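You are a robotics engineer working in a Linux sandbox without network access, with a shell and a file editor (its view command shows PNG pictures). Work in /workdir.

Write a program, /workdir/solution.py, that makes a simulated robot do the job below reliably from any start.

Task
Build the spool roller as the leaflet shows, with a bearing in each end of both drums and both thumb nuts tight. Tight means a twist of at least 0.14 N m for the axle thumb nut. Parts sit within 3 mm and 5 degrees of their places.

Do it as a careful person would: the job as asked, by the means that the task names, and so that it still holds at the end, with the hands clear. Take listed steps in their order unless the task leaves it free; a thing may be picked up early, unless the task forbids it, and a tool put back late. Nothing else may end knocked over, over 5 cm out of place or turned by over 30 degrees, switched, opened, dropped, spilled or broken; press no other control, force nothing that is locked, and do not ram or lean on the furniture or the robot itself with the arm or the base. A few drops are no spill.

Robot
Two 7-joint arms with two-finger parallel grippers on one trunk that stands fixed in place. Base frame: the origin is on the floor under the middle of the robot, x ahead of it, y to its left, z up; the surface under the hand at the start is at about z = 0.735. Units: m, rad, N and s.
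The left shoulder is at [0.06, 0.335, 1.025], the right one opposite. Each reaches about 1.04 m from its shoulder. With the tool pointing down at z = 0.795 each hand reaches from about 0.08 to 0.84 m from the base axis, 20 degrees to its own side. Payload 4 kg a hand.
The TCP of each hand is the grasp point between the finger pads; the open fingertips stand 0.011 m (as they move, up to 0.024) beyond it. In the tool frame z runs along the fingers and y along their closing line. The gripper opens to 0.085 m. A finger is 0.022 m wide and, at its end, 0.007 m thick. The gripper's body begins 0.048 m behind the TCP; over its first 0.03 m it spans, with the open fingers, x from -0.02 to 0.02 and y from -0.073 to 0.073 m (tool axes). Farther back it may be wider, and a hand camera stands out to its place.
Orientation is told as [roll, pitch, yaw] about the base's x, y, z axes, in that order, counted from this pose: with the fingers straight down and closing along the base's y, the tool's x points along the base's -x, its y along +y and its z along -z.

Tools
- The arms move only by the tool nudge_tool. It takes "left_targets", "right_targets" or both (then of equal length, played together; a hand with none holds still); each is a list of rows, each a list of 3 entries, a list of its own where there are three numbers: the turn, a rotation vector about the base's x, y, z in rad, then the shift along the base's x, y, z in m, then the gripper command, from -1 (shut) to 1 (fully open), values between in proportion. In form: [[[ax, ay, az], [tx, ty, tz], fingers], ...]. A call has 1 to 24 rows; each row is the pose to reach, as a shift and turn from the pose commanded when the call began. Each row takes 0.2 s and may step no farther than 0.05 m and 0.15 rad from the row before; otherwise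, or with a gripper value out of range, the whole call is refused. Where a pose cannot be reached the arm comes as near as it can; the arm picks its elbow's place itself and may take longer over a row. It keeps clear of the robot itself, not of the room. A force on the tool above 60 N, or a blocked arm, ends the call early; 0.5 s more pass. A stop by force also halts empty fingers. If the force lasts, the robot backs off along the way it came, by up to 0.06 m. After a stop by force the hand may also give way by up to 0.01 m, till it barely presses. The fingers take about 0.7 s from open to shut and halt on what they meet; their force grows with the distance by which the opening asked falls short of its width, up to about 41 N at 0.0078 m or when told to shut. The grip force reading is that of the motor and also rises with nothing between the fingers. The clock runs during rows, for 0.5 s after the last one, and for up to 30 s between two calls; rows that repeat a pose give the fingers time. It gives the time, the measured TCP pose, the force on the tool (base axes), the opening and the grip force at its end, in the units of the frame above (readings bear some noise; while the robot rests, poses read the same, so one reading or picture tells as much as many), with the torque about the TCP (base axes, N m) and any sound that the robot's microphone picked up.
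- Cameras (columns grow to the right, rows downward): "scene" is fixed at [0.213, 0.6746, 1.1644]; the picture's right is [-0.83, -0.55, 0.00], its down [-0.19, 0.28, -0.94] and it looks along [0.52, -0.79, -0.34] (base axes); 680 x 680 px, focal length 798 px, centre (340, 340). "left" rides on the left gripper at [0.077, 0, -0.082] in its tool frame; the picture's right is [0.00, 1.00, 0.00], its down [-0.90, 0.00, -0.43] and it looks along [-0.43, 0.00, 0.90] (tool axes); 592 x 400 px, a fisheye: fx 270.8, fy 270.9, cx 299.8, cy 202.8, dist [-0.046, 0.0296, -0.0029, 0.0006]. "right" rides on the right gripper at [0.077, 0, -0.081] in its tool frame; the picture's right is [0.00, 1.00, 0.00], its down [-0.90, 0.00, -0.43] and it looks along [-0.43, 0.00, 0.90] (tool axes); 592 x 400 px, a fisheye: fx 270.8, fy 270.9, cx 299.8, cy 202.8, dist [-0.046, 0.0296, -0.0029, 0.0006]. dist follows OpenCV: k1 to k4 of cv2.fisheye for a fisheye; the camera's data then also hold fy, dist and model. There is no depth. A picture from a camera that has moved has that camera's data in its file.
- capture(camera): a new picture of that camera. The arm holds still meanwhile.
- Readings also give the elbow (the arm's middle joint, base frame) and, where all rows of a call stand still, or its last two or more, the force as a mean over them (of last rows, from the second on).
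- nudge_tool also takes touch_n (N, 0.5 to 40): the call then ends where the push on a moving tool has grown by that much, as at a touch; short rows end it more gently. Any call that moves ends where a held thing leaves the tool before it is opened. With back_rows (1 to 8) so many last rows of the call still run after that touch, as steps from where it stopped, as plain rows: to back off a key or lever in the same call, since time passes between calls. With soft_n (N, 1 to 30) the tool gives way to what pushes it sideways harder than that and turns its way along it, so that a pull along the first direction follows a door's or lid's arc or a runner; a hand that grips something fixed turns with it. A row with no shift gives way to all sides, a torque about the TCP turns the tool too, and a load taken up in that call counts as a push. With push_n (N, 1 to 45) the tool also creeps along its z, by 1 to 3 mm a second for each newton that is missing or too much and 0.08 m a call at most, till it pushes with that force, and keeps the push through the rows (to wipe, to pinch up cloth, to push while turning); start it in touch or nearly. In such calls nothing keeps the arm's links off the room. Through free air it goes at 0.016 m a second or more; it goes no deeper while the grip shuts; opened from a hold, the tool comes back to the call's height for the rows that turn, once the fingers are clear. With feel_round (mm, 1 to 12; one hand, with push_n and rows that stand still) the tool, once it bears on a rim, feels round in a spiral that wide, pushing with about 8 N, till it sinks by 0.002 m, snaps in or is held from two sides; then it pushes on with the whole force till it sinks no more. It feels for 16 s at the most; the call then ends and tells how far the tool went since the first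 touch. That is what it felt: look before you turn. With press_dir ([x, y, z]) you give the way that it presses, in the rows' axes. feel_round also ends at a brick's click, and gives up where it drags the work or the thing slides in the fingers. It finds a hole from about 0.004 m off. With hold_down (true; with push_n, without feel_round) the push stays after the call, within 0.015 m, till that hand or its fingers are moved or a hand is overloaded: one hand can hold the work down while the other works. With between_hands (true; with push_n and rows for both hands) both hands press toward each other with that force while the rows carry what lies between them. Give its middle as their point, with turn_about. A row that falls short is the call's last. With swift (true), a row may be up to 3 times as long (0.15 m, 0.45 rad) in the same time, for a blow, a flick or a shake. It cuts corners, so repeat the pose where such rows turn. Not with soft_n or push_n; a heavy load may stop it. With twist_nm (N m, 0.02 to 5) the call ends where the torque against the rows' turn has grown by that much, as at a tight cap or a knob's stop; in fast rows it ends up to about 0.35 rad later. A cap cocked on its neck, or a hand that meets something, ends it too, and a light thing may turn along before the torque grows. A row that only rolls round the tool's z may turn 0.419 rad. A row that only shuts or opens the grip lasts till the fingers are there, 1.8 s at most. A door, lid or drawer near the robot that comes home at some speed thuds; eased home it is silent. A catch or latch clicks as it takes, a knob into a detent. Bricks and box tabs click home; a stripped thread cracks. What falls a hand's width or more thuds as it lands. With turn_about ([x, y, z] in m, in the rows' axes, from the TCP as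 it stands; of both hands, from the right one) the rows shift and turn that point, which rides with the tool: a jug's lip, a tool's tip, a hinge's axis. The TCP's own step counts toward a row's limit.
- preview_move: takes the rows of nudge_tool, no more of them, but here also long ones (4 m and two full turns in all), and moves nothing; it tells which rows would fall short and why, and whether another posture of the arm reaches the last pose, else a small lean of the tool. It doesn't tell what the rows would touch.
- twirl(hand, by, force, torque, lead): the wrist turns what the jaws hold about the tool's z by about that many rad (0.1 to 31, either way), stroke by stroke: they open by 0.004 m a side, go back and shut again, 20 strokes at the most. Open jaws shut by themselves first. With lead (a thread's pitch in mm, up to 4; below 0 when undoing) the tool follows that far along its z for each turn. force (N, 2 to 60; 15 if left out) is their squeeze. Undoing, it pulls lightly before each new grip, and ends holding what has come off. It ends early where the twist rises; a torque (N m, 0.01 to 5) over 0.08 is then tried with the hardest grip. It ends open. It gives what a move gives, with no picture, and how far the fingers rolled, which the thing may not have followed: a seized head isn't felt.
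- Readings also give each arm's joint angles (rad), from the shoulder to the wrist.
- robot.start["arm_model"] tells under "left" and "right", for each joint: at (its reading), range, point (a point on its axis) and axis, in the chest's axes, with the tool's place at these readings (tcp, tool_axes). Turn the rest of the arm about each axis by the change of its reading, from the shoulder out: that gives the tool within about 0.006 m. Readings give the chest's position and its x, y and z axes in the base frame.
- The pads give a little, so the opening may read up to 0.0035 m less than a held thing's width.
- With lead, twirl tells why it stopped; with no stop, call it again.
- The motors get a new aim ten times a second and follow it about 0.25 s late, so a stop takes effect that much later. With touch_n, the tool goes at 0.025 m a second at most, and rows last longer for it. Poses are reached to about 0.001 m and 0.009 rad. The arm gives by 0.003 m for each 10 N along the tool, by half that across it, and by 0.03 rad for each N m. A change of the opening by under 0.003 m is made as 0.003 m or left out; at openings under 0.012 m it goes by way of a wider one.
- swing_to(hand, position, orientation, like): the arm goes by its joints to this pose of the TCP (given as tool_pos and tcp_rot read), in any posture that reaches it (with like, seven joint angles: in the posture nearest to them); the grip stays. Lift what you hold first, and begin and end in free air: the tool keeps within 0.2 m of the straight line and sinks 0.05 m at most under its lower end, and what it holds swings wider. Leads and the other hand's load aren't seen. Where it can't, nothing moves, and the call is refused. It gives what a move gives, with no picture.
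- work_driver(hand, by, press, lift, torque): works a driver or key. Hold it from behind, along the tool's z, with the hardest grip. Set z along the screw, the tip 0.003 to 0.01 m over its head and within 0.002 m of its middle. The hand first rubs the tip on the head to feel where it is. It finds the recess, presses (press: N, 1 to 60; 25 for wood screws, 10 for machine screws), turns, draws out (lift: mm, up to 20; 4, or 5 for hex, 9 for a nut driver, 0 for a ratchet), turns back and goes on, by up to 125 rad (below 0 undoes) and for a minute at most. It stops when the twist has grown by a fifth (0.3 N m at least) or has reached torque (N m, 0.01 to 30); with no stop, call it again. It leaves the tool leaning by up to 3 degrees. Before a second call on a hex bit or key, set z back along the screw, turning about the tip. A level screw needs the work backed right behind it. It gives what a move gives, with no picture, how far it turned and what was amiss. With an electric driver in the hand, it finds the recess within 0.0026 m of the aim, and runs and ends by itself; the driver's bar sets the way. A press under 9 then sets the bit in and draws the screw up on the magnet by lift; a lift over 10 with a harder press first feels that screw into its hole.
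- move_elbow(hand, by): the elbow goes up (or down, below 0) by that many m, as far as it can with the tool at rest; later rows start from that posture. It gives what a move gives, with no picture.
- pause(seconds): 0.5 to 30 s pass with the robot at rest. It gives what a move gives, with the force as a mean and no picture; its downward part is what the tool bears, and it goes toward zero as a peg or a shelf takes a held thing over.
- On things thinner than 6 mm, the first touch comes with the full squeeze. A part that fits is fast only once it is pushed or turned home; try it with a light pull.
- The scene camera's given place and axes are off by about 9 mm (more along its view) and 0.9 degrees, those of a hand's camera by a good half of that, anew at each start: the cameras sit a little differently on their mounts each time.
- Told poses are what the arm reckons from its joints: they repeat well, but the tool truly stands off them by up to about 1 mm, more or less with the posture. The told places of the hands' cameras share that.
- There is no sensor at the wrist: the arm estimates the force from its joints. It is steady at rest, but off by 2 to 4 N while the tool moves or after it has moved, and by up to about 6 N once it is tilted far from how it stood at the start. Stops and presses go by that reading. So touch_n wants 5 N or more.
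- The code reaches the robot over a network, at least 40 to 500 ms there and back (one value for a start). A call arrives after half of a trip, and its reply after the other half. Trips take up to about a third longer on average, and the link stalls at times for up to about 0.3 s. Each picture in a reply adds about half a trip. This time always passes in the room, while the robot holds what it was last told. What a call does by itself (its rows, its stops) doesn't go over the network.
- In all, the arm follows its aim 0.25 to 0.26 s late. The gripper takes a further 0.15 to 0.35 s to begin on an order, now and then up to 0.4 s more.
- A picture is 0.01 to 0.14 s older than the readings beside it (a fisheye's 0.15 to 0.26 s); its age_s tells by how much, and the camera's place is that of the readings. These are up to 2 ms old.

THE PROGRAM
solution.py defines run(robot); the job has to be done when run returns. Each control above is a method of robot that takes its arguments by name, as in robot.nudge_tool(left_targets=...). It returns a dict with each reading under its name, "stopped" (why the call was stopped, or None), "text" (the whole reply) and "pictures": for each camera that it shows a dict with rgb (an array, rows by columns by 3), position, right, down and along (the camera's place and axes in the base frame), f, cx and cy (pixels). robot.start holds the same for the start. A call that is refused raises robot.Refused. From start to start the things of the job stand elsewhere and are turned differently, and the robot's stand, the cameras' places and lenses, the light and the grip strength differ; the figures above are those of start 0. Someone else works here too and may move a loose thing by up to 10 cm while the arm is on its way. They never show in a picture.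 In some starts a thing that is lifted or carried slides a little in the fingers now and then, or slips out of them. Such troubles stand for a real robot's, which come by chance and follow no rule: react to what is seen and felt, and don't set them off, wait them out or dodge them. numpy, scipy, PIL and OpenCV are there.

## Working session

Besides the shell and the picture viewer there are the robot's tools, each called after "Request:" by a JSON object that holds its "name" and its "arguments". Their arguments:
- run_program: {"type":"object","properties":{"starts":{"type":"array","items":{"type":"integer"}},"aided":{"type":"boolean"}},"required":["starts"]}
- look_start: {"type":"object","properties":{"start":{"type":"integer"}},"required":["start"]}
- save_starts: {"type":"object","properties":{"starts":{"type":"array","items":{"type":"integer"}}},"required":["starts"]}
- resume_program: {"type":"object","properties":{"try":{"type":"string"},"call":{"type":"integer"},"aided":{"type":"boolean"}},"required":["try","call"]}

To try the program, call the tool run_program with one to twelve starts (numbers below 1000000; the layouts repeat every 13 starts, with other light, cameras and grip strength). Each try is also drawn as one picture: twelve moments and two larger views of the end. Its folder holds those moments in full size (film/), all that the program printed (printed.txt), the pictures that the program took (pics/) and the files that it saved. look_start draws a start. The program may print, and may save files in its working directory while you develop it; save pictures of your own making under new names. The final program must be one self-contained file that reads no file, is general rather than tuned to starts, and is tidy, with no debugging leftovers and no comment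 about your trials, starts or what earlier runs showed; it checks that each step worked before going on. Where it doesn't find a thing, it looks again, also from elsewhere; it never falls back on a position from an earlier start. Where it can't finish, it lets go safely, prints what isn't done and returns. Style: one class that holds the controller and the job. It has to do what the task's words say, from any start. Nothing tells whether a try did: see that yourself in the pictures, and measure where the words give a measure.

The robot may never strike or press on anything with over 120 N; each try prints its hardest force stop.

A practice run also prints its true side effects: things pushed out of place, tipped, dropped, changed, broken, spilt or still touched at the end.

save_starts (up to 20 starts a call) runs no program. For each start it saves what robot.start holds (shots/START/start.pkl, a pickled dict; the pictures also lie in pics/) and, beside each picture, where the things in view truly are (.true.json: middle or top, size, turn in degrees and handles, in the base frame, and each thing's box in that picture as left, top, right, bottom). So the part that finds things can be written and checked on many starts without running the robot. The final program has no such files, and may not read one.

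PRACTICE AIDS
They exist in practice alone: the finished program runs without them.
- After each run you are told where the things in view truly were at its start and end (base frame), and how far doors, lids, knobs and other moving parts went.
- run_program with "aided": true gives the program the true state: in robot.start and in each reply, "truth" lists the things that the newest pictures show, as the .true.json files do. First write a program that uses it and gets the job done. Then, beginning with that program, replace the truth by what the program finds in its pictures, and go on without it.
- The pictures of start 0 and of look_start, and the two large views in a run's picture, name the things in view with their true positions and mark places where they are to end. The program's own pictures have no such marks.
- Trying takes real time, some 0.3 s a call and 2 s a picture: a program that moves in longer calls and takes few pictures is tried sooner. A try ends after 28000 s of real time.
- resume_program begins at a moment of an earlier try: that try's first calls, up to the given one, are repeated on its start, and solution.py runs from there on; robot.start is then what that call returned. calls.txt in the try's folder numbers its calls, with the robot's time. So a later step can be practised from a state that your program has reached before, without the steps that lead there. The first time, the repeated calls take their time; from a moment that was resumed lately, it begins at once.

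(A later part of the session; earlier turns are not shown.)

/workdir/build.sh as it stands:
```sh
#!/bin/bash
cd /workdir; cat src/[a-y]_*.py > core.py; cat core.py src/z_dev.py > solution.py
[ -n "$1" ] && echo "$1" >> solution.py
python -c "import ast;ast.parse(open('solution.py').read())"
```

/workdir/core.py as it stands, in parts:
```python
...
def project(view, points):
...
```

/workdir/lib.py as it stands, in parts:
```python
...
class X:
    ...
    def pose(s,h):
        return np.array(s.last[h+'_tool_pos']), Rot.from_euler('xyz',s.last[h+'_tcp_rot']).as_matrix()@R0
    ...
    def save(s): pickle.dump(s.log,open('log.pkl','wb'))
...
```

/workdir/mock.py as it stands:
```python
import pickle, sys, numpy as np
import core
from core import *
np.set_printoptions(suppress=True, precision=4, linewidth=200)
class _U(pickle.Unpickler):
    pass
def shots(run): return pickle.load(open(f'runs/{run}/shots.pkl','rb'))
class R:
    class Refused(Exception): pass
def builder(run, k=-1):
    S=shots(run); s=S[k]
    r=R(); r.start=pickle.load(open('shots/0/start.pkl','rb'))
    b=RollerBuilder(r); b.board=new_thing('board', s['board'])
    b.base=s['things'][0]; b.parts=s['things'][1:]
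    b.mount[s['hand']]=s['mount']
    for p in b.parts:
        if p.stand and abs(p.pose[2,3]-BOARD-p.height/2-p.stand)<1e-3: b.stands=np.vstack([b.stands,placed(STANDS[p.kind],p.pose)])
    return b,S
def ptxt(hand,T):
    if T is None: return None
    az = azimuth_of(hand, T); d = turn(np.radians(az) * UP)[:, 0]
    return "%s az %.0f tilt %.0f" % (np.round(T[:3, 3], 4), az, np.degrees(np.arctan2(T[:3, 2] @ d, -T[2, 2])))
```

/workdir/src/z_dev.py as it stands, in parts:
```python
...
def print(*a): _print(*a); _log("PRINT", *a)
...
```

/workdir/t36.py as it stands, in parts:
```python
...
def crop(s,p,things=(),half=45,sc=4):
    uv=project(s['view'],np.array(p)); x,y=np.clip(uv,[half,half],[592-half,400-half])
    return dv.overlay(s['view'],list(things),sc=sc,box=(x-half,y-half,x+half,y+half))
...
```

Request:
{"name": "run_program", "arguments": {"starts": [121,115,116,117], "aided": true}}

```text
start 121: the program ran to its end; ended at 1614 s after 1075 calls; force stops 0; side effects: none; picture: runs/039_start121/film.png
truly, at the start (base frame, m): drum bearing middle [0.765, -0.205, 0.756], turned 90.0 degrees; roller drum middle [0.59, -0.293, 0.783], turned -139.0 degrees; drum bearing middle [0.745, -0.265, 0.756], turned 90.0 degrees; drum bearing middle [0.765, 0.065, 0.756], turned 90.0 degrees; roller drum middle [0.62, 0.125, 0.783], turned -31.0 degrees; drum bearing middle [0.745, 0.125, 0.756], turned 90.0 degrees; loose cheek middle [0.614, -0.07, 0.758], turned 90.0 degrees; axle thumb nut middle [0.842, -0.205, 0.753], turned -102.0 degrees; axle thumb nut middle [0.69, 0.052, 0.753], turned 90.0 degrees; leaflet middle [0.44, -0.07, 0.868], turned 90.0 degrees; spool roller kit board middle [0.695, -0.07, 0.746], turned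 90.0 degrees; axle cheek middle [0.734, -0.07, 0.794], turned 90.0 degrees
truly, at the end (base frame, m): roller drum middle [0.687, -0.13, 0.791], turned -107.0 degrees; roller drum middle [0.687, -0.031, 0.791], turned -56.0 degrees; loose cheek middle [0.691, -0.08, 0.832], turned 90.0 degrees; axle thumb nut middle [0.687, -0.03, 0.844], turned -28.0 degrees; axle thumb nut middle [0.687, -0.13, 0.844], turned -153.0 degrees; axle cheek middle [0.691, -0.08, 0.794], turned 90.0 degrees; leaflet middle [0.44, -0.07, 0.868], turned 90.0 degrees; spool roller kit board middle [0.695, -0.07, 0.746], turned 90.0 degrees
lower bearing 1: the bearing slipped out of the right hand
lower bearing 1: in place
lower bearing 2: in place
drum 1: the drum slipped out of the right hand
drum 1: in place
drum 2: in place
upper bearing 1: the bearing slipped out of the left hand
upper bearing 1: the roller had to make room for the bearing
upper bearing 1: in place
upper bearing 2: the bearing slipped out of the left hand
upper bearing 2: in place
loose cheek: in place
thumb nut 1: in place
thumb nut 2: in place
The spool roller is built.

start 115: the program ran to its end; ended at 1184 s after 730 calls; force stops 0; side effects: none; picture: runs/039_start115/film.png
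truly, at the start (base frame, m): drum bearing middle [0.585, 0.105, 0.756], turned -90.0 degrees; roller drum middle [0.712, 0.248, 0.783], turned -8.0 degrees; drum bearing middle [0.605, 0.165, 0.756], turned -90.0 degrees; drum bearing middle [0.585, -0.165, 0.756], turned -90.0 degrees; roller drum middle [0.753, -0.202, 0.783], turned -67.0 degrees; drum bearing middle [0.605, -0.225, 0.756], turned -90.0 degrees; loose cheek middle [0.736, -0.03, 0.758], turned -90.0 degrees; axle thumb nut middle [0.537, 0.017, 0.753], turned -125.0 degrees; axle thumb nut middle [0.673, -0.066, 0.753], turned -27.0 degrees; axle cheek middle [0.616, -0.03, 0.794], turned -90.0 degrees; spool roller kit board middle [0.655, -0.03, 0.746], turned -90.0 degrees
truly, at the end (base frame, m): roller drum middle [0.621, 0.021, 0.791], turned -4.0 degrees; roller drum middle [0.619, -0.079, 0.791], turned 13.0 degrees; loose cheek middle [0.616, -0.029, 0.832], turned -91.0 degrees; axle thumb nut middle [0.621, 0.021, 0.844], turned 4.0 degrees; axle thumb nut middle [0.619, -0.079, 0.844], turned 112.0 degrees; axle cheek middle [0.616, -0.029, 0.794], turned -91.0 degrees; spool roller kit board middle [0.655, -0.03, 0.746], turned -90.0 degrees
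lower bearing 1: the bearing slipped out of the left hand
lower bearing 1: in place
lower bearing 2: in place
drum 1: the drum slipped out of the left hand
drum 1: in place
drum 2: the drum slipped out of the right hand
drum 2: in place
upper bearing 1: the bearing slipped out of the right hand
upper bearing 1: in place
upper bearing 2: in place
loose cheek: in place
thumb nut 1: in place
thumb nut 2: in place
The spool roller is built.

start 116: the program ran to its end; ended at 1978 s after 959 calls; force stops 0; side effects: none; picture: runs/039_start116/film.png
truly, at the start (base frame, m): drum bearing middle [0.635, 0.155, 0.756], turned -90.0 degrees; roller drum middle [0.814, 0.18, 0.783], turned 11.0 degrees; drum bearing middle [0.655, 0.215, 0.756], turned -90.0 degrees; drum bearing middle [0.635, -0.115, 0.756], turned -90.0 degrees; roller drum middle [0.602, -0.26, 0.783], turned -59.0 degrees; drum bearing middle [0.655, -0.175, 0.756], turned -90.0 degrees; loose cheek middle [0.786, 0.02, 0.758], turned -90.0 degrees; axle thumb nut middle [0.575, 0.184, 0.753], turned -144.0 degrees; axle thumb nut middle [0.596, -0.049, 0.753], turned -39.0 degrees; axle cheek middle [0.666, 0.02, 0.794], turned -90.0 degrees
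truly, at the end (base frame, m): roller drum middle [0.636, 0.043, 0.791], turned 10.0 degrees; roller drum middle [0.636, -0.057, 0.791], turned -55.0 degrees; loose cheek middle [0.632, -0.007, 0.832], turned -91.0 degrees; axle thumb nut middle [0.636, -0.057, 0.844], turned -37.0 degrees; axle thumb nut middle [0.637, 0.043, 0.844], turned -113.0 degrees; axle cheek middle [0.632, -0.007, 0.794], turned -91.0 degrees; spool roller kit board middle [0.705, 0.02, 0.746], turned -90.0 degrees
lower bearing 1: the bearing slipped out of the left hand
lower bearing 1: in place
lower bearing 2: the bearing slipped out of the right hand
lower bearing 2: the roller had to make room for the bearing
lower bearing 2: in place
drum 1: in place
drum 2: in place
upper bearing 1: the bearing slipped out of the right hand
upper bearing 1: in place
upper bearing 2: the bearing slipped out of the left hand
upper bearing 2: in place
loose cheek: in place
thumb nut 1: the nut slipped out of the left hand
thumb nut 1: in place
thumb nut 2: in place
The spool roller is built.

start 117: the program ran to its end; ended at 1555 s after 814 calls; force stops 0; side effects: none; picture: runs/039_start117/film.png
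truly, at the start (base frame, m): drum bearing middle [0.635, 0.155, 0.756], turned -90.0 degrees; roller drum middle [0.652, 0.312, 0.783], turned 20.0 degrees; drum bearing middle [0.655, 0.215, 0.756], turned -90.0 degrees; drum bearing middle [0.635, -0.115, 0.756], turned -90.0 degrees; roller drum middle [0.782, -0.252, 0.783], turned 103.0 degrees; drum bearing middle [0.655, -0.175, 0.756], turned -90.0 degrees; loose cheek middle [0.786, 0.02, 0.758], turned -90.0 degrees; axle thumb nut middle [0.593, 0.132, 0.753], turned 152.0 degrees; axle thumb nut middle [0.546, -0.079, 0.747], turned -108.0 degrees; axle cheek middle [0.666, 0.02, 0.794], turned -90.0 degrees
truly, at the end (base frame, m): roller drum middle [0.626, 0.062, 0.791], turned 6.0 degrees; roller drum middle [0.626, -0.038, 0.791], turned 127.0 degrees; loose cheek middle [0.623, 0.012, 0.832], turned 90.0 degrees; axle thumb nut middle [0.627, 0.062, 0.844], turned -78.0 degrees; axle thumb nut middle [0.626, -0.038, 0.844], turned -7.0 degrees; axle cheek middle [0.622, 0.012, 0.794], turned -91.0 degrees; spool roller kit board middle [0.705, 0.02, 0.746], turned -90.0 degrees
lower bearing 1: in place
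lower bearing 2: in place
drum 1: in place
drum 2: in place
upper bearing 1: in place
upper bearing 2: the bearing slipped out of the left hand
upper bearing 2: the roller had to make room for the bearing
upper bearing 2: the right hand didn't get hold of the bearing
upper bearing 2: in place
loose cheek: the loose cheek slipped out of the left hand
loose cheek: the left hand met something on its way to the loose cheek
loose cheek: in place
thumb nut 1: in place
thumb nut 2: in place
The spool roller is built.
```

```bash
cd /workdir; cat > t50.py <<'EOF'
from mock import *
from PIL import Image
out=[]
for run in ('039_start117','039_start116'):
    S=shots(run); rows=[]
    for k,s in enumerate(S):
        for t in s['truth'] or []:
            if t['name']=='loose cheek':
                c=np.array(t['centre']); d=np.linalg.norm(c-s['view'].pose[:3,3]); px=project(s['view'],c)
                rows.append((k,d,t['tilt'],px,c[2]))
    for sel in (lambda r:r[2]<10 and r[4]<0.77, lambda r:r[2]>170 or (run.endswith('6') and r[4]>0.82)):
        c=sorted([r for r in rows if sel(r) and 120<r[3][0]<470 and 50<r[3][1]<260],key=lambda r:r[1])[:3]
        row=[]
        for k,d,tilt,px,z in c:
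            im=Image.fromarray(S[k]['view'].picture['rgb']).crop((px[0]-130,px[1]-80,px[0]+130,px[1]+80)).resize((455,280),Image.LANCZOS); row.append(np.array(im)); print(run,k,round(d,3),tilt,z)
        while len(row)<3: row.append(np.zeros((280,455,3),np.uint8))
        out.append(np.hstack(row))
Image.fromarray(np.vstack(out[:2])).save('v/faces.png')
EOF
python t50.py
```

```text
039_start117 59 0.151 0 0.758
039_start117 58 0.222 0 0.758
039_start117 9 0.241 0 0.758
039_start117 94 0.12 180 0.864
039_start117 108 0.13 180 0.832
039_start117 107 0.138 180 0.832
039_start116 61 0.183 0 0.758
039_start116 3 0.24 0 0.758
039_start116 9 0.251 0 0.758
039_start116 114 0.096 0 0.832
039_start116 143 0.134 0 0.832
039_start116 144 0.134 0 0.832
```

View /workdir/v/faces.png

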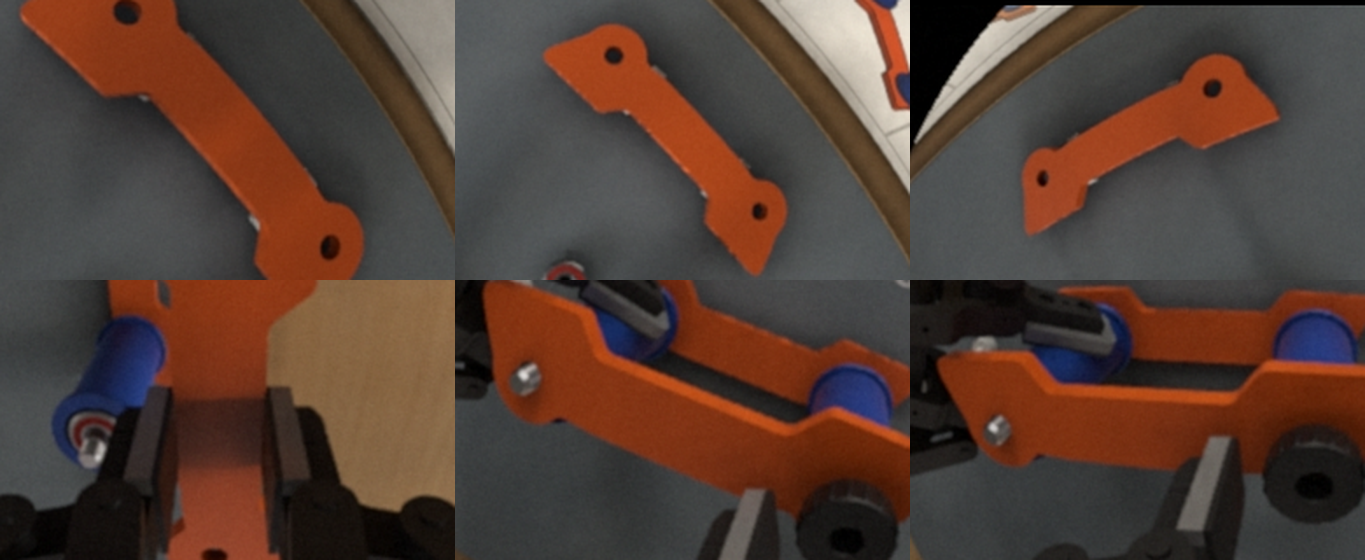

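```bash
cd /workdir; ./build.sh; cp core.py solution.py; cp core.py final_v1.py; wc -l solution.py; md5sum solution.py; awk 'length>120{print FNR": "length}' solution.py; grep -n -i -E "open\(|pickle|truth|import |DEV|debug|sleep|start [0-9]|trial[s]? showed" solution.py; grep -n "#" solution.py | grep -v -- "-----" | cut -c1-170
```

```text
1823 solution.py
8566cd52624993fb707ed078eed5eebb  solution.py
6:from functools import lru_cache
7:from itertools import groupby, product
8:from types import SimpleNamespace
10:import cv2
11:import numpy as np
12:from scipy import ndimage
13:from scipy.linalg import block_diag
14:from scipy.spatial.transform import Rotation
478:    """Standard deviations (mm, degrees) along and about the given axes."""
93:# One row a solid: centre, half sizes, round or not, colour, axes.
183:# One row a point of an edge: place, tangent, outward direction, the normals of the two faces that
184:# meet there, colour, and how squarely the first face has to be seen.
297:# The leaflet's steps: the part, its places along the axle cheek, and the height of its middle above the cheek's.
307:# For each colour: weights of red, green and blue that make it stand out, and the least step of that
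308:# sum, as a share of the brightness, that counts as an edge.  No weights: any change counts.
751:REACH, FULL_REACH = 0.727, 0.731  # Shoulder to wrist: plans keep a margin for a part that ends up held askew.
756:ALOFT = {hand: np.array([0.47, 0.3 * SIDE[hand], 1.46]) for hand in HANDS}  # Where the wrist is unwound.
760:STROKE_STEP = 10  # Degrees that a nut is turned in one row.
761:TIGHT = 0.155  # N m: what a nut has to bear, with a margin for the readings' noise.
763:# The line along which the pads touch a part (its middle and half its length), the part's width there,
764:# and how far beyond the TCP that line is best held, all in mm.
769:# For parts that lie awkwardly: a rough hold takes a small part as a lump, whichever way it lies.
775:# Tilts of the hand and what each costs: the best ones let its camera see both the part and the axle.
```

Request:
{"name": "run_program", "arguments": {"starts": [200,201,202,203,204,205,206,207,208,209,210,211], "aided": false}}

```text
start 200: the program ran to its end; ended at 907 s after 506 calls; force stops 0; side effects: none; picture: runs/040_start200/film.png
truly, at the start (base frame, m): drum bearing middle [0.635, 0.155, 0.756], turned -90.0 degrees; roller drum middle [0.577, 0.248, 0.783], turned -91.0 degrees; drum bearing middle [0.655, 0.215, 0.756], turned -90.0 degrees; drum bearing middle [0.635, -0.115, 0.756], turned -90.0 degrees; roller drum middle [0.773, -0.237, 0.783], turned 52.0 degrees; drum bearing middle [0.655, -0.175, 0.756], turned -90.0 degrees; loose cheek middle [0.786, 0.02, 0.758], turned -90.0 degrees; axle thumb nut middle [0.582, 0.114, 0.753], turned -73.0 degrees; axle thumb nut middle [0.562, -0.103, 0.753], turned -90.0 degrees; axle cheek middle [0.666, 0.02, 0.794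], turned -90.0 degrees
truly, at the end (base frame, m): roller drum middle [0.668, -0.03, 0.791], turned -118.0 degrees; roller drum middle [0.669, 0.07, 0.791], turned 63.0 degrees; loose cheek middle [0.665, 0.02, 0.832], turned -91.0 degrees; axle thumb nut middle [0.669, 0.07, 0.844], turned 63.0 degrees; axle thumb nut middle [0.668, -0.03, 0.844], turned 36.0 degrees; axle cheek middle [0.665, 0.02, 0.794], turned -91.0 degrees; spool roller kit board middle [0.705, 0.02, 0.746], turned -90.0 degrees
lower bearing 1: in place
lower bearing 2: in place
drum 1: in place
drum 2: in place
upper bearing 1: in place
upper bearing 2: in place
loose cheek: in place
thumb nut 1: in place
thumb nut 2: in place
The spool roller is built.

start 201: the program ran to its end; ended at 1041 s after 615 calls; force stops 0; side effects: none; picture: runs/040_start201/film.png
truly, at the start (base frame, m): drum bearing middle [0.635, 0.155, 0.756], turned -90.0 degrees; roller drum middle [0.801, 0.174, 0.783], turned 90.0 degrees; drum bearing middle [0.655, 0.215, 0.756], turned -90.0 degrees; drum bearing middle [0.635, -0.115, 0.756], turned -90.0 degrees; roller drum middle [0.65, -0.239, 0.783], turned 69.0 degrees; drum bearing middle [0.655, -0.175, 0.756], turned -90.0 degrees; loose cheek middle [0.786, 0.02, 0.758], turned -90.0 degrees; axle thumb nut middle [0.578, 0.142, 0.753], turned -110.0 degrees; axle thumb nut middle [0.524, -0.05, 0.742], turned -164.0 degrees; axle cheek middle [0.666, 0.02, 0.794], turned -90.0 degrees
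truly, at the end (base frame, m): roller drum middle [0.67, 0.07, 0.791], turned 90.0 degrees; roller drum middle [0.669, -0.03, 0.791], turned 68.0 degrees; loose cheek middle [0.666, 0.02, 0.832], turned -91.0 degrees; axle thumb nut middle [0.671, 0.07, 0.844], turned 20.0 degrees; axle thumb nut middle [0.669, -0.03, 0.844], turned -123.0 degrees; axle cheek middle [0.666, 0.02, 0.794], turned -91.0 degrees; spool roller kit board middle [0.705, 0.02, 0.746], turned -90.0 degrees
lower bearing 1: in place
lower bearing 2: in place
drum 1: in place
drum 2: in place
upper bearing 1: in place
upper bearing 2: in place
loose cheek: in place
thumb nut 1: the nut is no longer where it was
thumb nut 1: in place
thumb nut 2: in place
The spool roller is built.

start 202: the program ran to its end; ended at 1033 s after 571 calls; force stops 0; side effects: none; picture: runs/040_start202/film.png
truly, at the start (base frame, m): drum bearing middle [0.635, 0.155, 0.756], turned -90.0 degrees; roller drum middle [0.785, 0.256, 0.783], turned 130.0 degrees; drum bearing middle [0.655, 0.215, 0.756], turned -90.0 degrees; drum bearing middle [0.635, -0.115, 0.756], turned -90.0 degrees; roller drum middle [0.652, -0.247, 0.783], turned -118.0 degrees; drum bearing middle [0.655, -0.175, 0.756], turned -90.0 degrees; loose cheek middle [0.786, 0.02, 0.758], turned -90.0 degrees; axle thumb nut middle [0.687, 0.134, 0.753], turned -78.0 degrees; axle thumb nut middle [0.541, -0.069, 0.747], turned 100.0 degrees; axle cheek middle [0.666, 0.02, 0.794], turned -90.0 degrees; spool roller kit board middle [0.705, 0.02, 0.746], turned -90.0 degrees
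truly, at the end (base frame, m): roller drum middle [0.67, 0.071, 0.791], turned 128.0 degrees; roller drum middle [0.669, -0.029, 0.791], turned -116.0 degrees; loose cheek middle [0.665, 0.022, 0.832], turned -91.0 degrees; axle thumb nut middle [0.67, 0.071, 0.844], turned 104.0 degrees; axle thumb nut middle [0.669, -0.029, 0.844], turned -131.0 degrees; axle cheek middle [0.665, 0.021, 0.794], turned -91.0 degrees; spool roller kit board middle [0.705, 0.02, 0.746], turned -90.0 degrees
lower bearing 1: in place
lower bearing 2: in place
drum 1: in place
drum 2: in place
upper bearing 1: in place
upper bearing 2: in place
loose cheek: in place
thumb nut 1: in place
thumb nut 2: in place
The spool roller is built.

start 203: the program ran to its end; ended at 963 s after 556 calls; force stops 0; side effects: none; picture: runs/040_start203/film.png
truly, at the start (base frame, m): drum bearing middle [0.635, 0.155, 0.756], turned -90.0 degrees; roller drum middle [0.678, 0.309, 0.783], turned 53.0 degrees; drum bearing middle [0.655, 0.215, 0.756], turned -90.0 degrees; drum bearing middle [0.635, -0.115, 0.756], turned -90.0 degrees; roller drum middle [0.694, -0.241, 0.783], turned -65.0 degrees; drum bearing middle [0.655, -0.175, 0.756], turned -90.0 degrees; loose cheek middle [0.786, 0.02, 0.758], turned -90.0 degrees; axle thumb nut middle [0.591, 0.183, 0.753], turned 126.0 degrees; axle thumb nut middle [0.547, -0.132, 0.747], turned -47.0 degrees; axle cheek middle [0.666, 0.02, 0.794], turned -90.0 degrees; spool roller kit board middle [0.705, 0.02, 0.746], turned -90.0 degrees
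truly, at the end (base frame, m): roller drum middle [0.67, 0.07, 0.791], turned 54.0 degrees; roller drum middle [0.669, -0.03, 0.791], turned -65.0 degrees; loose cheek middle [0.666, 0.02, 0.832], turned -91.0 degrees; axle thumb nut middle [0.67, 0.07, 0.844], turned -114.0 degrees; axle thumb nut middle [0.669, -0.03, 0.844], turned 91.0 degrees; axle cheek middle [0.666, 0.02, 0.794], turned -91.0 degrees; spool roller kit board middle [0.705, 0.02, 0.746], turned -90.0 degrees
lower bearing 1: in place
lower bearing 2: in place
drum 1: in place
drum 2: in place
upper bearing 1: in place
upper bearing 2: in place
loose cheek: in place
thumb nut 1: in place
thumb nut 2: in place
The spool roller is built.

start 204: the program ran to its end; ended at 964 s after 551 calls; force stops 0; side effects: none; picture: runs/040_start204/film.png
truly, at the start (base frame, m): drum bearing middle [0.635, 0.155, 0.756], turned -90.0 degrees; roller drum middle [0.779, 0.176, 0.783], turned 75.0 degrees; drum bearing middle [0.655, 0.215, 0.756], turned -90.0 degrees; drum bearing middle [0.635, -0.115, 0.756], turned -90.0 degrees; roller drum middle [0.75, -0.224, 0.783], turned -111.0 degrees; drum bearing middle [0.655, -0.175, 0.756], turned -90.0 degrees; loose cheek middle [0.786, 0.02, 0.758], turned -90.0 degrees; axle thumb nut middle [0.528, 0.144, 0.742], turned -133.0 degrees; axle thumb nut middle [0.594, -0.079, 0.753], turned -159.0 degrees; axle cheek middle [0.666, 0.02, 0.794], turned -90.0 degrees; spool roller kit board middle [0.705, 0.02, 0.746], turned -90.0 degrees
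truly, at the end (base frame, m): roller drum middle [0.67, 0.07, 0.791], turned 72.0 degrees; roller drum middle [0.668, -0.03, 0.791], turned -112.0 degrees; loose cheek middle [0.665, 0.02, 0.832], turned -92.0 degrees; axle thumb nut middle [0.668, -0.03, 0.844], turned 126.0 degrees; axle thumb nut middle [0.67, 0.07, 0.844], turned -25.0 degrees; axle cheek middle [0.665, 0.02, 0.794], turned -91.0 degrees; spool roller kit board middle [0.705, 0.02, 0.746], turned -90.0 degrees
lower bearing 1: in place
lower bearing 2: in place
drum 1: in place
drum 2: in place
upper bearing 1: in place
upper bearing 2: in place
loose cheek: in place
thumb nut 1: in place
thumb nut 2: in place
The spool roller is built.

start 205: the program ran to its end; ended at 1092 s after 612 calls; force stops 0; side effects: none; picture: runs/040_start205/film.png
truly, at the start (base frame, m): drum bearing middle [0.635, 0.155, 0.756], turned -90.0 degrees; roller drum middle [0.723, 0.305, 0.783], turned -168.0 degrees; drum bearing middle [0.655, 0.215, 0.756], turned -90.0 degrees; drum bearing middle [0.635, -0.115, 0.756], turned -90.0 degrees; roller drum middle [0.682, -0.231, 0.783], turned -74.0 degrees; drum bearing middle [0.655, -0.175, 0.756], turned -90.0 degrees; loose cheek middle [0.786, 0.02, 0.758], turned -90.0 degrees; axle thumb nut middle [0.736, 0.125, 0.753], turned 102.0 degrees; axle thumb nut middle [0.584, -0.108, 0.753], turned 162.0 degrees; axle cheek middle [0.666, 0.02, 0.794], turned -90.0 degrees; spool roller kit board middle [0.705, 0.02, 0.746], turned -90.0 degrees
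truly, at the end (base frame, m): roller drum middle [0.671, 0.067, 0.791], turned -170.0 degrees; roller drum middle [0.668, -0.033, 0.791], turned -76.0 degrees; loose cheek middle [0.665, 0.017, 0.832], turned -92.0 degrees; axle thumb nut middle [0.668, -0.033, 0.844], turned -148.0 degrees; axle thumb nut middle [0.671, 0.067, 0.844], turned -60.0 degrees; axle cheek middle [0.665, 0.017, 0.794], turned -92.0 degrees; spool roller kit board middle [0.705, 0.02, 0.746], turned -90.0 degrees
lower bearing 1: in place
lower bearing 2: in place
drum 1: in place
drum 2: in place
upper bearing 1: in place
upper bearing 2: the bearing slipped out of the right hand
upper bearing 2: in place
loose cheek: in place
thumb nut 1: in place
thumb nut 2: in place
The spool roller is built.

start 206: the program ran to its end; ended at 978 s after 557 calls; force stops 0; side effects: none; picture: runs/040_start206/film.png
truly, at the start (base frame, m): drum bearing middle [0.585, 0.105, 0.756], turned -90.0 degrees; roller drum middle [0.712, 0.248, 0.783], turned -8.0 degrees; drum bearing middle [0.605, 0.165, 0.756], turned -90.0 degrees; drum bearing middle [0.585, -0.165, 0.756], turned -90.0 degrees; roller drum middle [0.753, -0.202, 0.783], turned -67.0 degrees; drum bearing middle [0.605, -0.225, 0.756], turned -90.0 degrees; loose cheek middle [0.736, -0.03, 0.758], turned -90.0 degrees; axle thumb nut middle [0.537, 0.017, 0.753], turned -125.0 degrees; axle thumb nut middle [0.673, -0.066, 0.753], turned -27.0 degrees; axle cheek middle [0.616, -0.03, 0.794], turned -90.0 degrees; spool roller kit board middle [0.655, -0.03, 0.746], turned -90.0 degrees
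truly, at the end (base frame, m): roller drum middle [0.62, 0.02, 0.791], turned -11.0 degrees; roller drum middle [0.62, -0.08, 0.791], turned -70.0 degrees; loose cheek middle [0.616, -0.03, 0.832], turned -91.0 degrees; axle thumb nut middle [0.621, 0.02, 0.844], turned 5.0 degrees; axle thumb nut middle [0.619, -0.08, 0.844], turned 111.0 degrees; axle cheek middle [0.616, -0.03, 0.794], turned -91.0 degrees; spool roller kit board middle [0.655, -0.03, 0.746], turned -90.0 degrees
lower bearing 1: in place
lower bearing 2: in place
drum 1: in place
drum 2: in place
upper bearing 1: in place
upper bearing 2: in place
loose cheek: in place
thumb nut 1: the axle cheek is no longer where it was
thumb nut 1: in place
thumb nut 2: in place
The spool roller is built.

start 207: the program ran to its end; ended at 1039 s after 664 calls; force stops 0; side effects: none; picture: runs/040_start207/film.png
truly, at the start (base frame, m): drum bearing middle [0.635, 0.155, 0.756], turned -90.0 degrees; roller drum middle [0.814, 0.18, 0.783], turned 11.0 degrees; drum bearing middle [0.655, 0.215, 0.756], turned -90.0 degrees; drum bearing middle [0.635, -0.115, 0.756], turned -90.0 degrees; roller drum middle [0.602, -0.26, 0.783], turned -59.0 degrees; drum bearing middle [0.655, -0.175, 0.756], turned -90.0 degrees; loose cheek middle [0.786, 0.02, 0.758], turned -90.0 degrees; axle thumb nut middle [0.575, 0.184, 0.753], turned -144.0 degrees; axle thumb nut middle [0.596, -0.049, 0.753], turned -39.0 degrees; axle cheek middle [0.666, 0.02, 0.794], turned -90.0 degrees; spool roller kit board middle [0.705, 0.02, 0.746], turned -90.0 degrees
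truly, at the end (base frame, m): roller drum middle [0.67, 0.071, 0.791], turned 6.0 degrees; roller drum middle [0.67, -0.029, 0.791], turned -59.0 degrees; loose cheek middle [0.666, 0.02, 0.832], turned -90.0 degrees; axle thumb nut middle [0.67, 0.07, 0.844], turned -28.0 degrees; axle thumb nut middle [0.67, -0.03, 0.844], turned 85.0 degrees; axle cheek middle [0.666, 0.02, 0.794], turned -90.0 degrees; spool roller kit board middle [0.705, 0.02, 0.746], turned -90.0 degrees
lower bearing 1: in place
lower bearing 2: in place
drum 1: in place
drum 2: in place
upper bearing 1: in place
upper bearing 2: in place
loose cheek: in place
thumb nut 1: the nut is no longer where it was
thumb nut 1: in place
thumb nut 2: in place
The spool roller is built.

start 208: the program ran to its end; ended at 1096 s after 572 calls; force stops 0; side effects: none; picture: runs/040_start208/film.png
truly, at the start (base frame, m): drum bearing middle [0.635, 0.155, 0.756], turned -90.0 degrees; roller drum middle [0.652, 0.312, 0.783], turned 20.0 degrees; drum bearing middle [0.655, 0.215, 0.756], turned -90.0 degrees; drum bearing middle [0.635, -0.115, 0.756], turned -90.0 degrees; roller drum middle [0.782, -0.252, 0.783], turned 103.0 degrees; drum bearing middle [0.655, -0.175, 0.756], turned -90.0 degrees; loose cheek middle [0.786, 0.02, 0.758], turned -90.0 degrees; axle thumb nut middle [0.593, 0.132, 0.753], turned 152.0 degrees; axle thumb nut middle [0.546, -0.079, 0.747], turned -108.0 degrees; axle cheek middle [0.666, 0.02, 0.794], turned -90.0 degrees; spool roller kit board middle [0.705, 0.02, 0.746], turned -90.0 degrees
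truly, at the end (base frame, m): roller drum middle [0.671, 0.069, 0.791], turned 19.0 degrees; roller drum middle [0.668, -0.031, 0.791], turned 102.0 degrees; loose cheek middle [0.665, 0.02, 0.832], turned -92.0 degrees; axle thumb nut middle [0.67, 0.069, 0.844], turned -89.0 degrees; axle thumb nut middle [0.667, -0.031, 0.844], turned 29.0 degrees; axle cheek middle [0.665, 0.019, 0.794], turned -92.0 degrees; spool roller kit board middle [0.705, 0.02, 0.746], turned -90.0 degrees
lower bearing 1: in place
lower bearing 2: in place
drum 1: in place
drum 2: in place
upper bearing 1: in place
upper bearing 2: in place
loose cheek: in place
thumb nut 1: in place
thumb nut 2: in place
The spool roller is built.

start 209: the program ran to its end; ended at 884 s after 521 calls; force stops 0; side effects: none; picture: runs/040_start209/film.png
truly, at the start (base frame, m): drum bearing middle [0.635, 0.155, 0.756], turned -90.0 degrees; roller drum middle [0.713, 0.207, 0.783], turned -113.0 degrees; drum bearing middle [0.655, 0.215, 0.756], turned -90.0 degrees; drum bearing middle [0.635, -0.115, 0.756], turned -90.0 degrees; roller drum middle [0.706, -0.254, 0.783], turned -140.0 degrees; drum bearing middle [0.655, -0.175, 0.756], turned -90.0 degrees; loose cheek middle [0.786, 0.02, 0.758], turned -90.0 degrees; axle thumb nut middle [0.546, 0.097, 0.746], turned 113.0 degrees; axle thumb nut middle [0.591, -0.098, 0.753], turned -4.0 degrees; axle cheek middle [0.666, 0.02, 0.794], turned -90.0 degrees; spool roller kit board middle [0.705, 0.02, 0.746], turned -90.0 degrees
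truly, at the end (base frame, m): roller drum middle [0.67, 0.069, 0.791], turned -116.0 degrees; roller drum middle [0.668, -0.03, 0.791], turned -141.0 degrees; loose cheek middle [0.665, 0.02, 0.832], turned -91.0 degrees; axle thumb nut middle [0.668, -0.03, 0.844], turned -125.0 degrees; axle thumb nut middle [0.67, 0.07, 0.844], turned 147.0 degrees; axle cheek middle [0.665, 0.02, 0.794], turned -91.0 degrees; spool roller kit board middle [0.705, 0.02, 0.746], turned -90.0 degrees
lower bearing 1: in place
lower bearing 2: in place
drum 1: in place
drum 2: in place
upper bearing 1: in place
upper bearing 2: in place
loose cheek: in place
thumb nut 1: in place
thumb nut 2: in place
The spool roller is built.

start 210: the program ran to its end; ended at 1255 s after 608 calls; force stops 0; side effects: none; picture: runs/040_start210/film.png
truly, at the start (base frame, m): drum bearing middle [0.635, 0.155, 0.756], turned -90.0 degrees; roller drum middle [0.702, 0.287, 0.783], turned -9.0 degrees; drum bearing middle [0.655, 0.215, 0.756], turned -90.0 degrees; drum bearing middle [0.635, -0.115, 0.756], turned -90.0 degrees; roller drum middle [0.648, -0.244, 0.783], turned 167.0 degrees; drum bearing middle [0.655, -0.175, 0.756], turned -90.0 degrees; loose cheek middle [0.786, 0.02, 0.758], turned -90.0 degrees; axle thumb nut middle [0.674, 0.161, 0.753], turned 25.0 degrees; axle thumb nut middle [0.547, -0.037, 0.746], turned 120.0 degrees; axle cheek middle [0.666, 0.02, 0.794], turned -90.0 degrees; spool roller kit board middle [0.705, 0.02, 0.746], turned -90.0 degrees
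truly, at the end (base frame, m): roller drum middle [0.67, 0.07, 0.791], turned -8.0 degrees; roller drum middle [0.669, -0.029, 0.791], turned 168.0 degrees; loose cheek middle [0.665, 0.021, 0.832], turned -91.0 degrees; axle thumb nut middle [0.671, 0.07, 0.844], turned 149.0 degrees; axle thumb nut middle [0.669, -0.03, 0.844], turned -114.0 degrees; axle cheek middle [0.666, 0.02, 0.794], turned -91.0 degrees; spool roller kit board middle [0.705, 0.02, 0.746], turned -90.0 degrees
lower bearing 1: in place
lower bearing 2: in place
drum 1: in place
drum 2: in place
upper bearing 1: in place
upper bearing 2: in place
loose cheek: in place
thumb nut 1: in place
thumb nut 2: the nut is no longer where it was
thumb nut 2: in place
The spool roller is built.

start 211: the program ran to its end; ended at 1209 s after 609 calls; force stops 0; side effects: none; picture: runs/040_start211/film.png
truly, at the start (base frame, m): drum bearing middle [0.635, 0.155, 0.756], turned -90.0 degrees; roller drum middle [0.696, 0.287, 0.783], turned 135.0 degrees; drum bearing middle [0.655, 0.215, 0.756], turned -90.0 degrees; drum bearing middle [0.635, -0.115, 0.756], turned -90.0 degrees; roller drum middle [0.776, -0.23, 0.783], turned 25.0 degrees; drum bearing middle [0.655, -0.175, 0.756], turned -90.0 degrees; loose cheek middle [0.786, 0.02, 0.758], turned -90.0 degrees; axle thumb nut middle [0.547, 0.131, 0.746], turned -82.0 degrees; axle thumb nut middle [0.578, -0.107, 0.753], turned 141.0 degrees; axle cheek middle [0.666, 0.02, 0.794], turned -90.0 degrees; spool roller kit board middle [0.705, 0.02, 0.746], turned -90.0 degrees
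truly, at the end (base frame, m): roller drum middle [0.671, 0.07, 0.791], turned 133.0 degrees; roller drum middle [0.668, -0.03, 0.791], turned 24.0 degrees; loose cheek middle [0.665, 0.02, 0.832], turned -92.0 degrees; axle thumb nut middle [0.668, -0.03, 0.844], turned 79.0 degrees; axle thumb nut middle [0.671, 0.07, 0.844], turned -66.0 degrees; axle cheek middle [0.665, 0.02, 0.794], turned -92.0 degrees; spool roller kit board middle [0.705, 0.02, 0.746], turned -90.0 degrees
lower bearing 1: in place
lower bearing 2: in place
drum 1: in place
drum 2: in place
upper bearing 1: in place
upper bearing 2: in place
loose cheek: in place
thumb nut 1: in place
thumb nut 2: the nut slipped out of the right hand
thumb nut 2: in place
The spool roller is built.
```

```bash
cd /workdir; ls runs/040_start205; tail -4 runs/040_start205/printed.txt; ls runs/040_start205/pics | tail -4; python - <<'EOF'
import glob, numpy as np, json
from PIL import Image, ImageDraw
tiles=[]
for r in sorted(glob.glob('runs/040_start*')):
    p=sorted(glob.glob(r+'/pics/*.png'))
    if not p: p=sorted(glob.glob(r+'/film/*.png'))
    im=Image.open(p[-1]).convert('RGB'); w,h=im.size
    im=im.crop((w//2-170,10,w//2+170,270)); ImageDraw.Draw(im).text((4,4),r[-3:],fill='yellow'); tiles.append(np.array(im))
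Image.fromarray(np.vstack([np.hstack(tiles[i:i+4]) for i in (0,4,8)])).save('v/ends040.png')
EOF
```

```text
calls.txt
film
film.png
pics
printed.txt
solution.py
loose cheek: in place
thumb nut 1: in place
thumb nut 2: in place
The spool roller is built.
622_right.json
622_right.png
664_left.json
664_left.png
```

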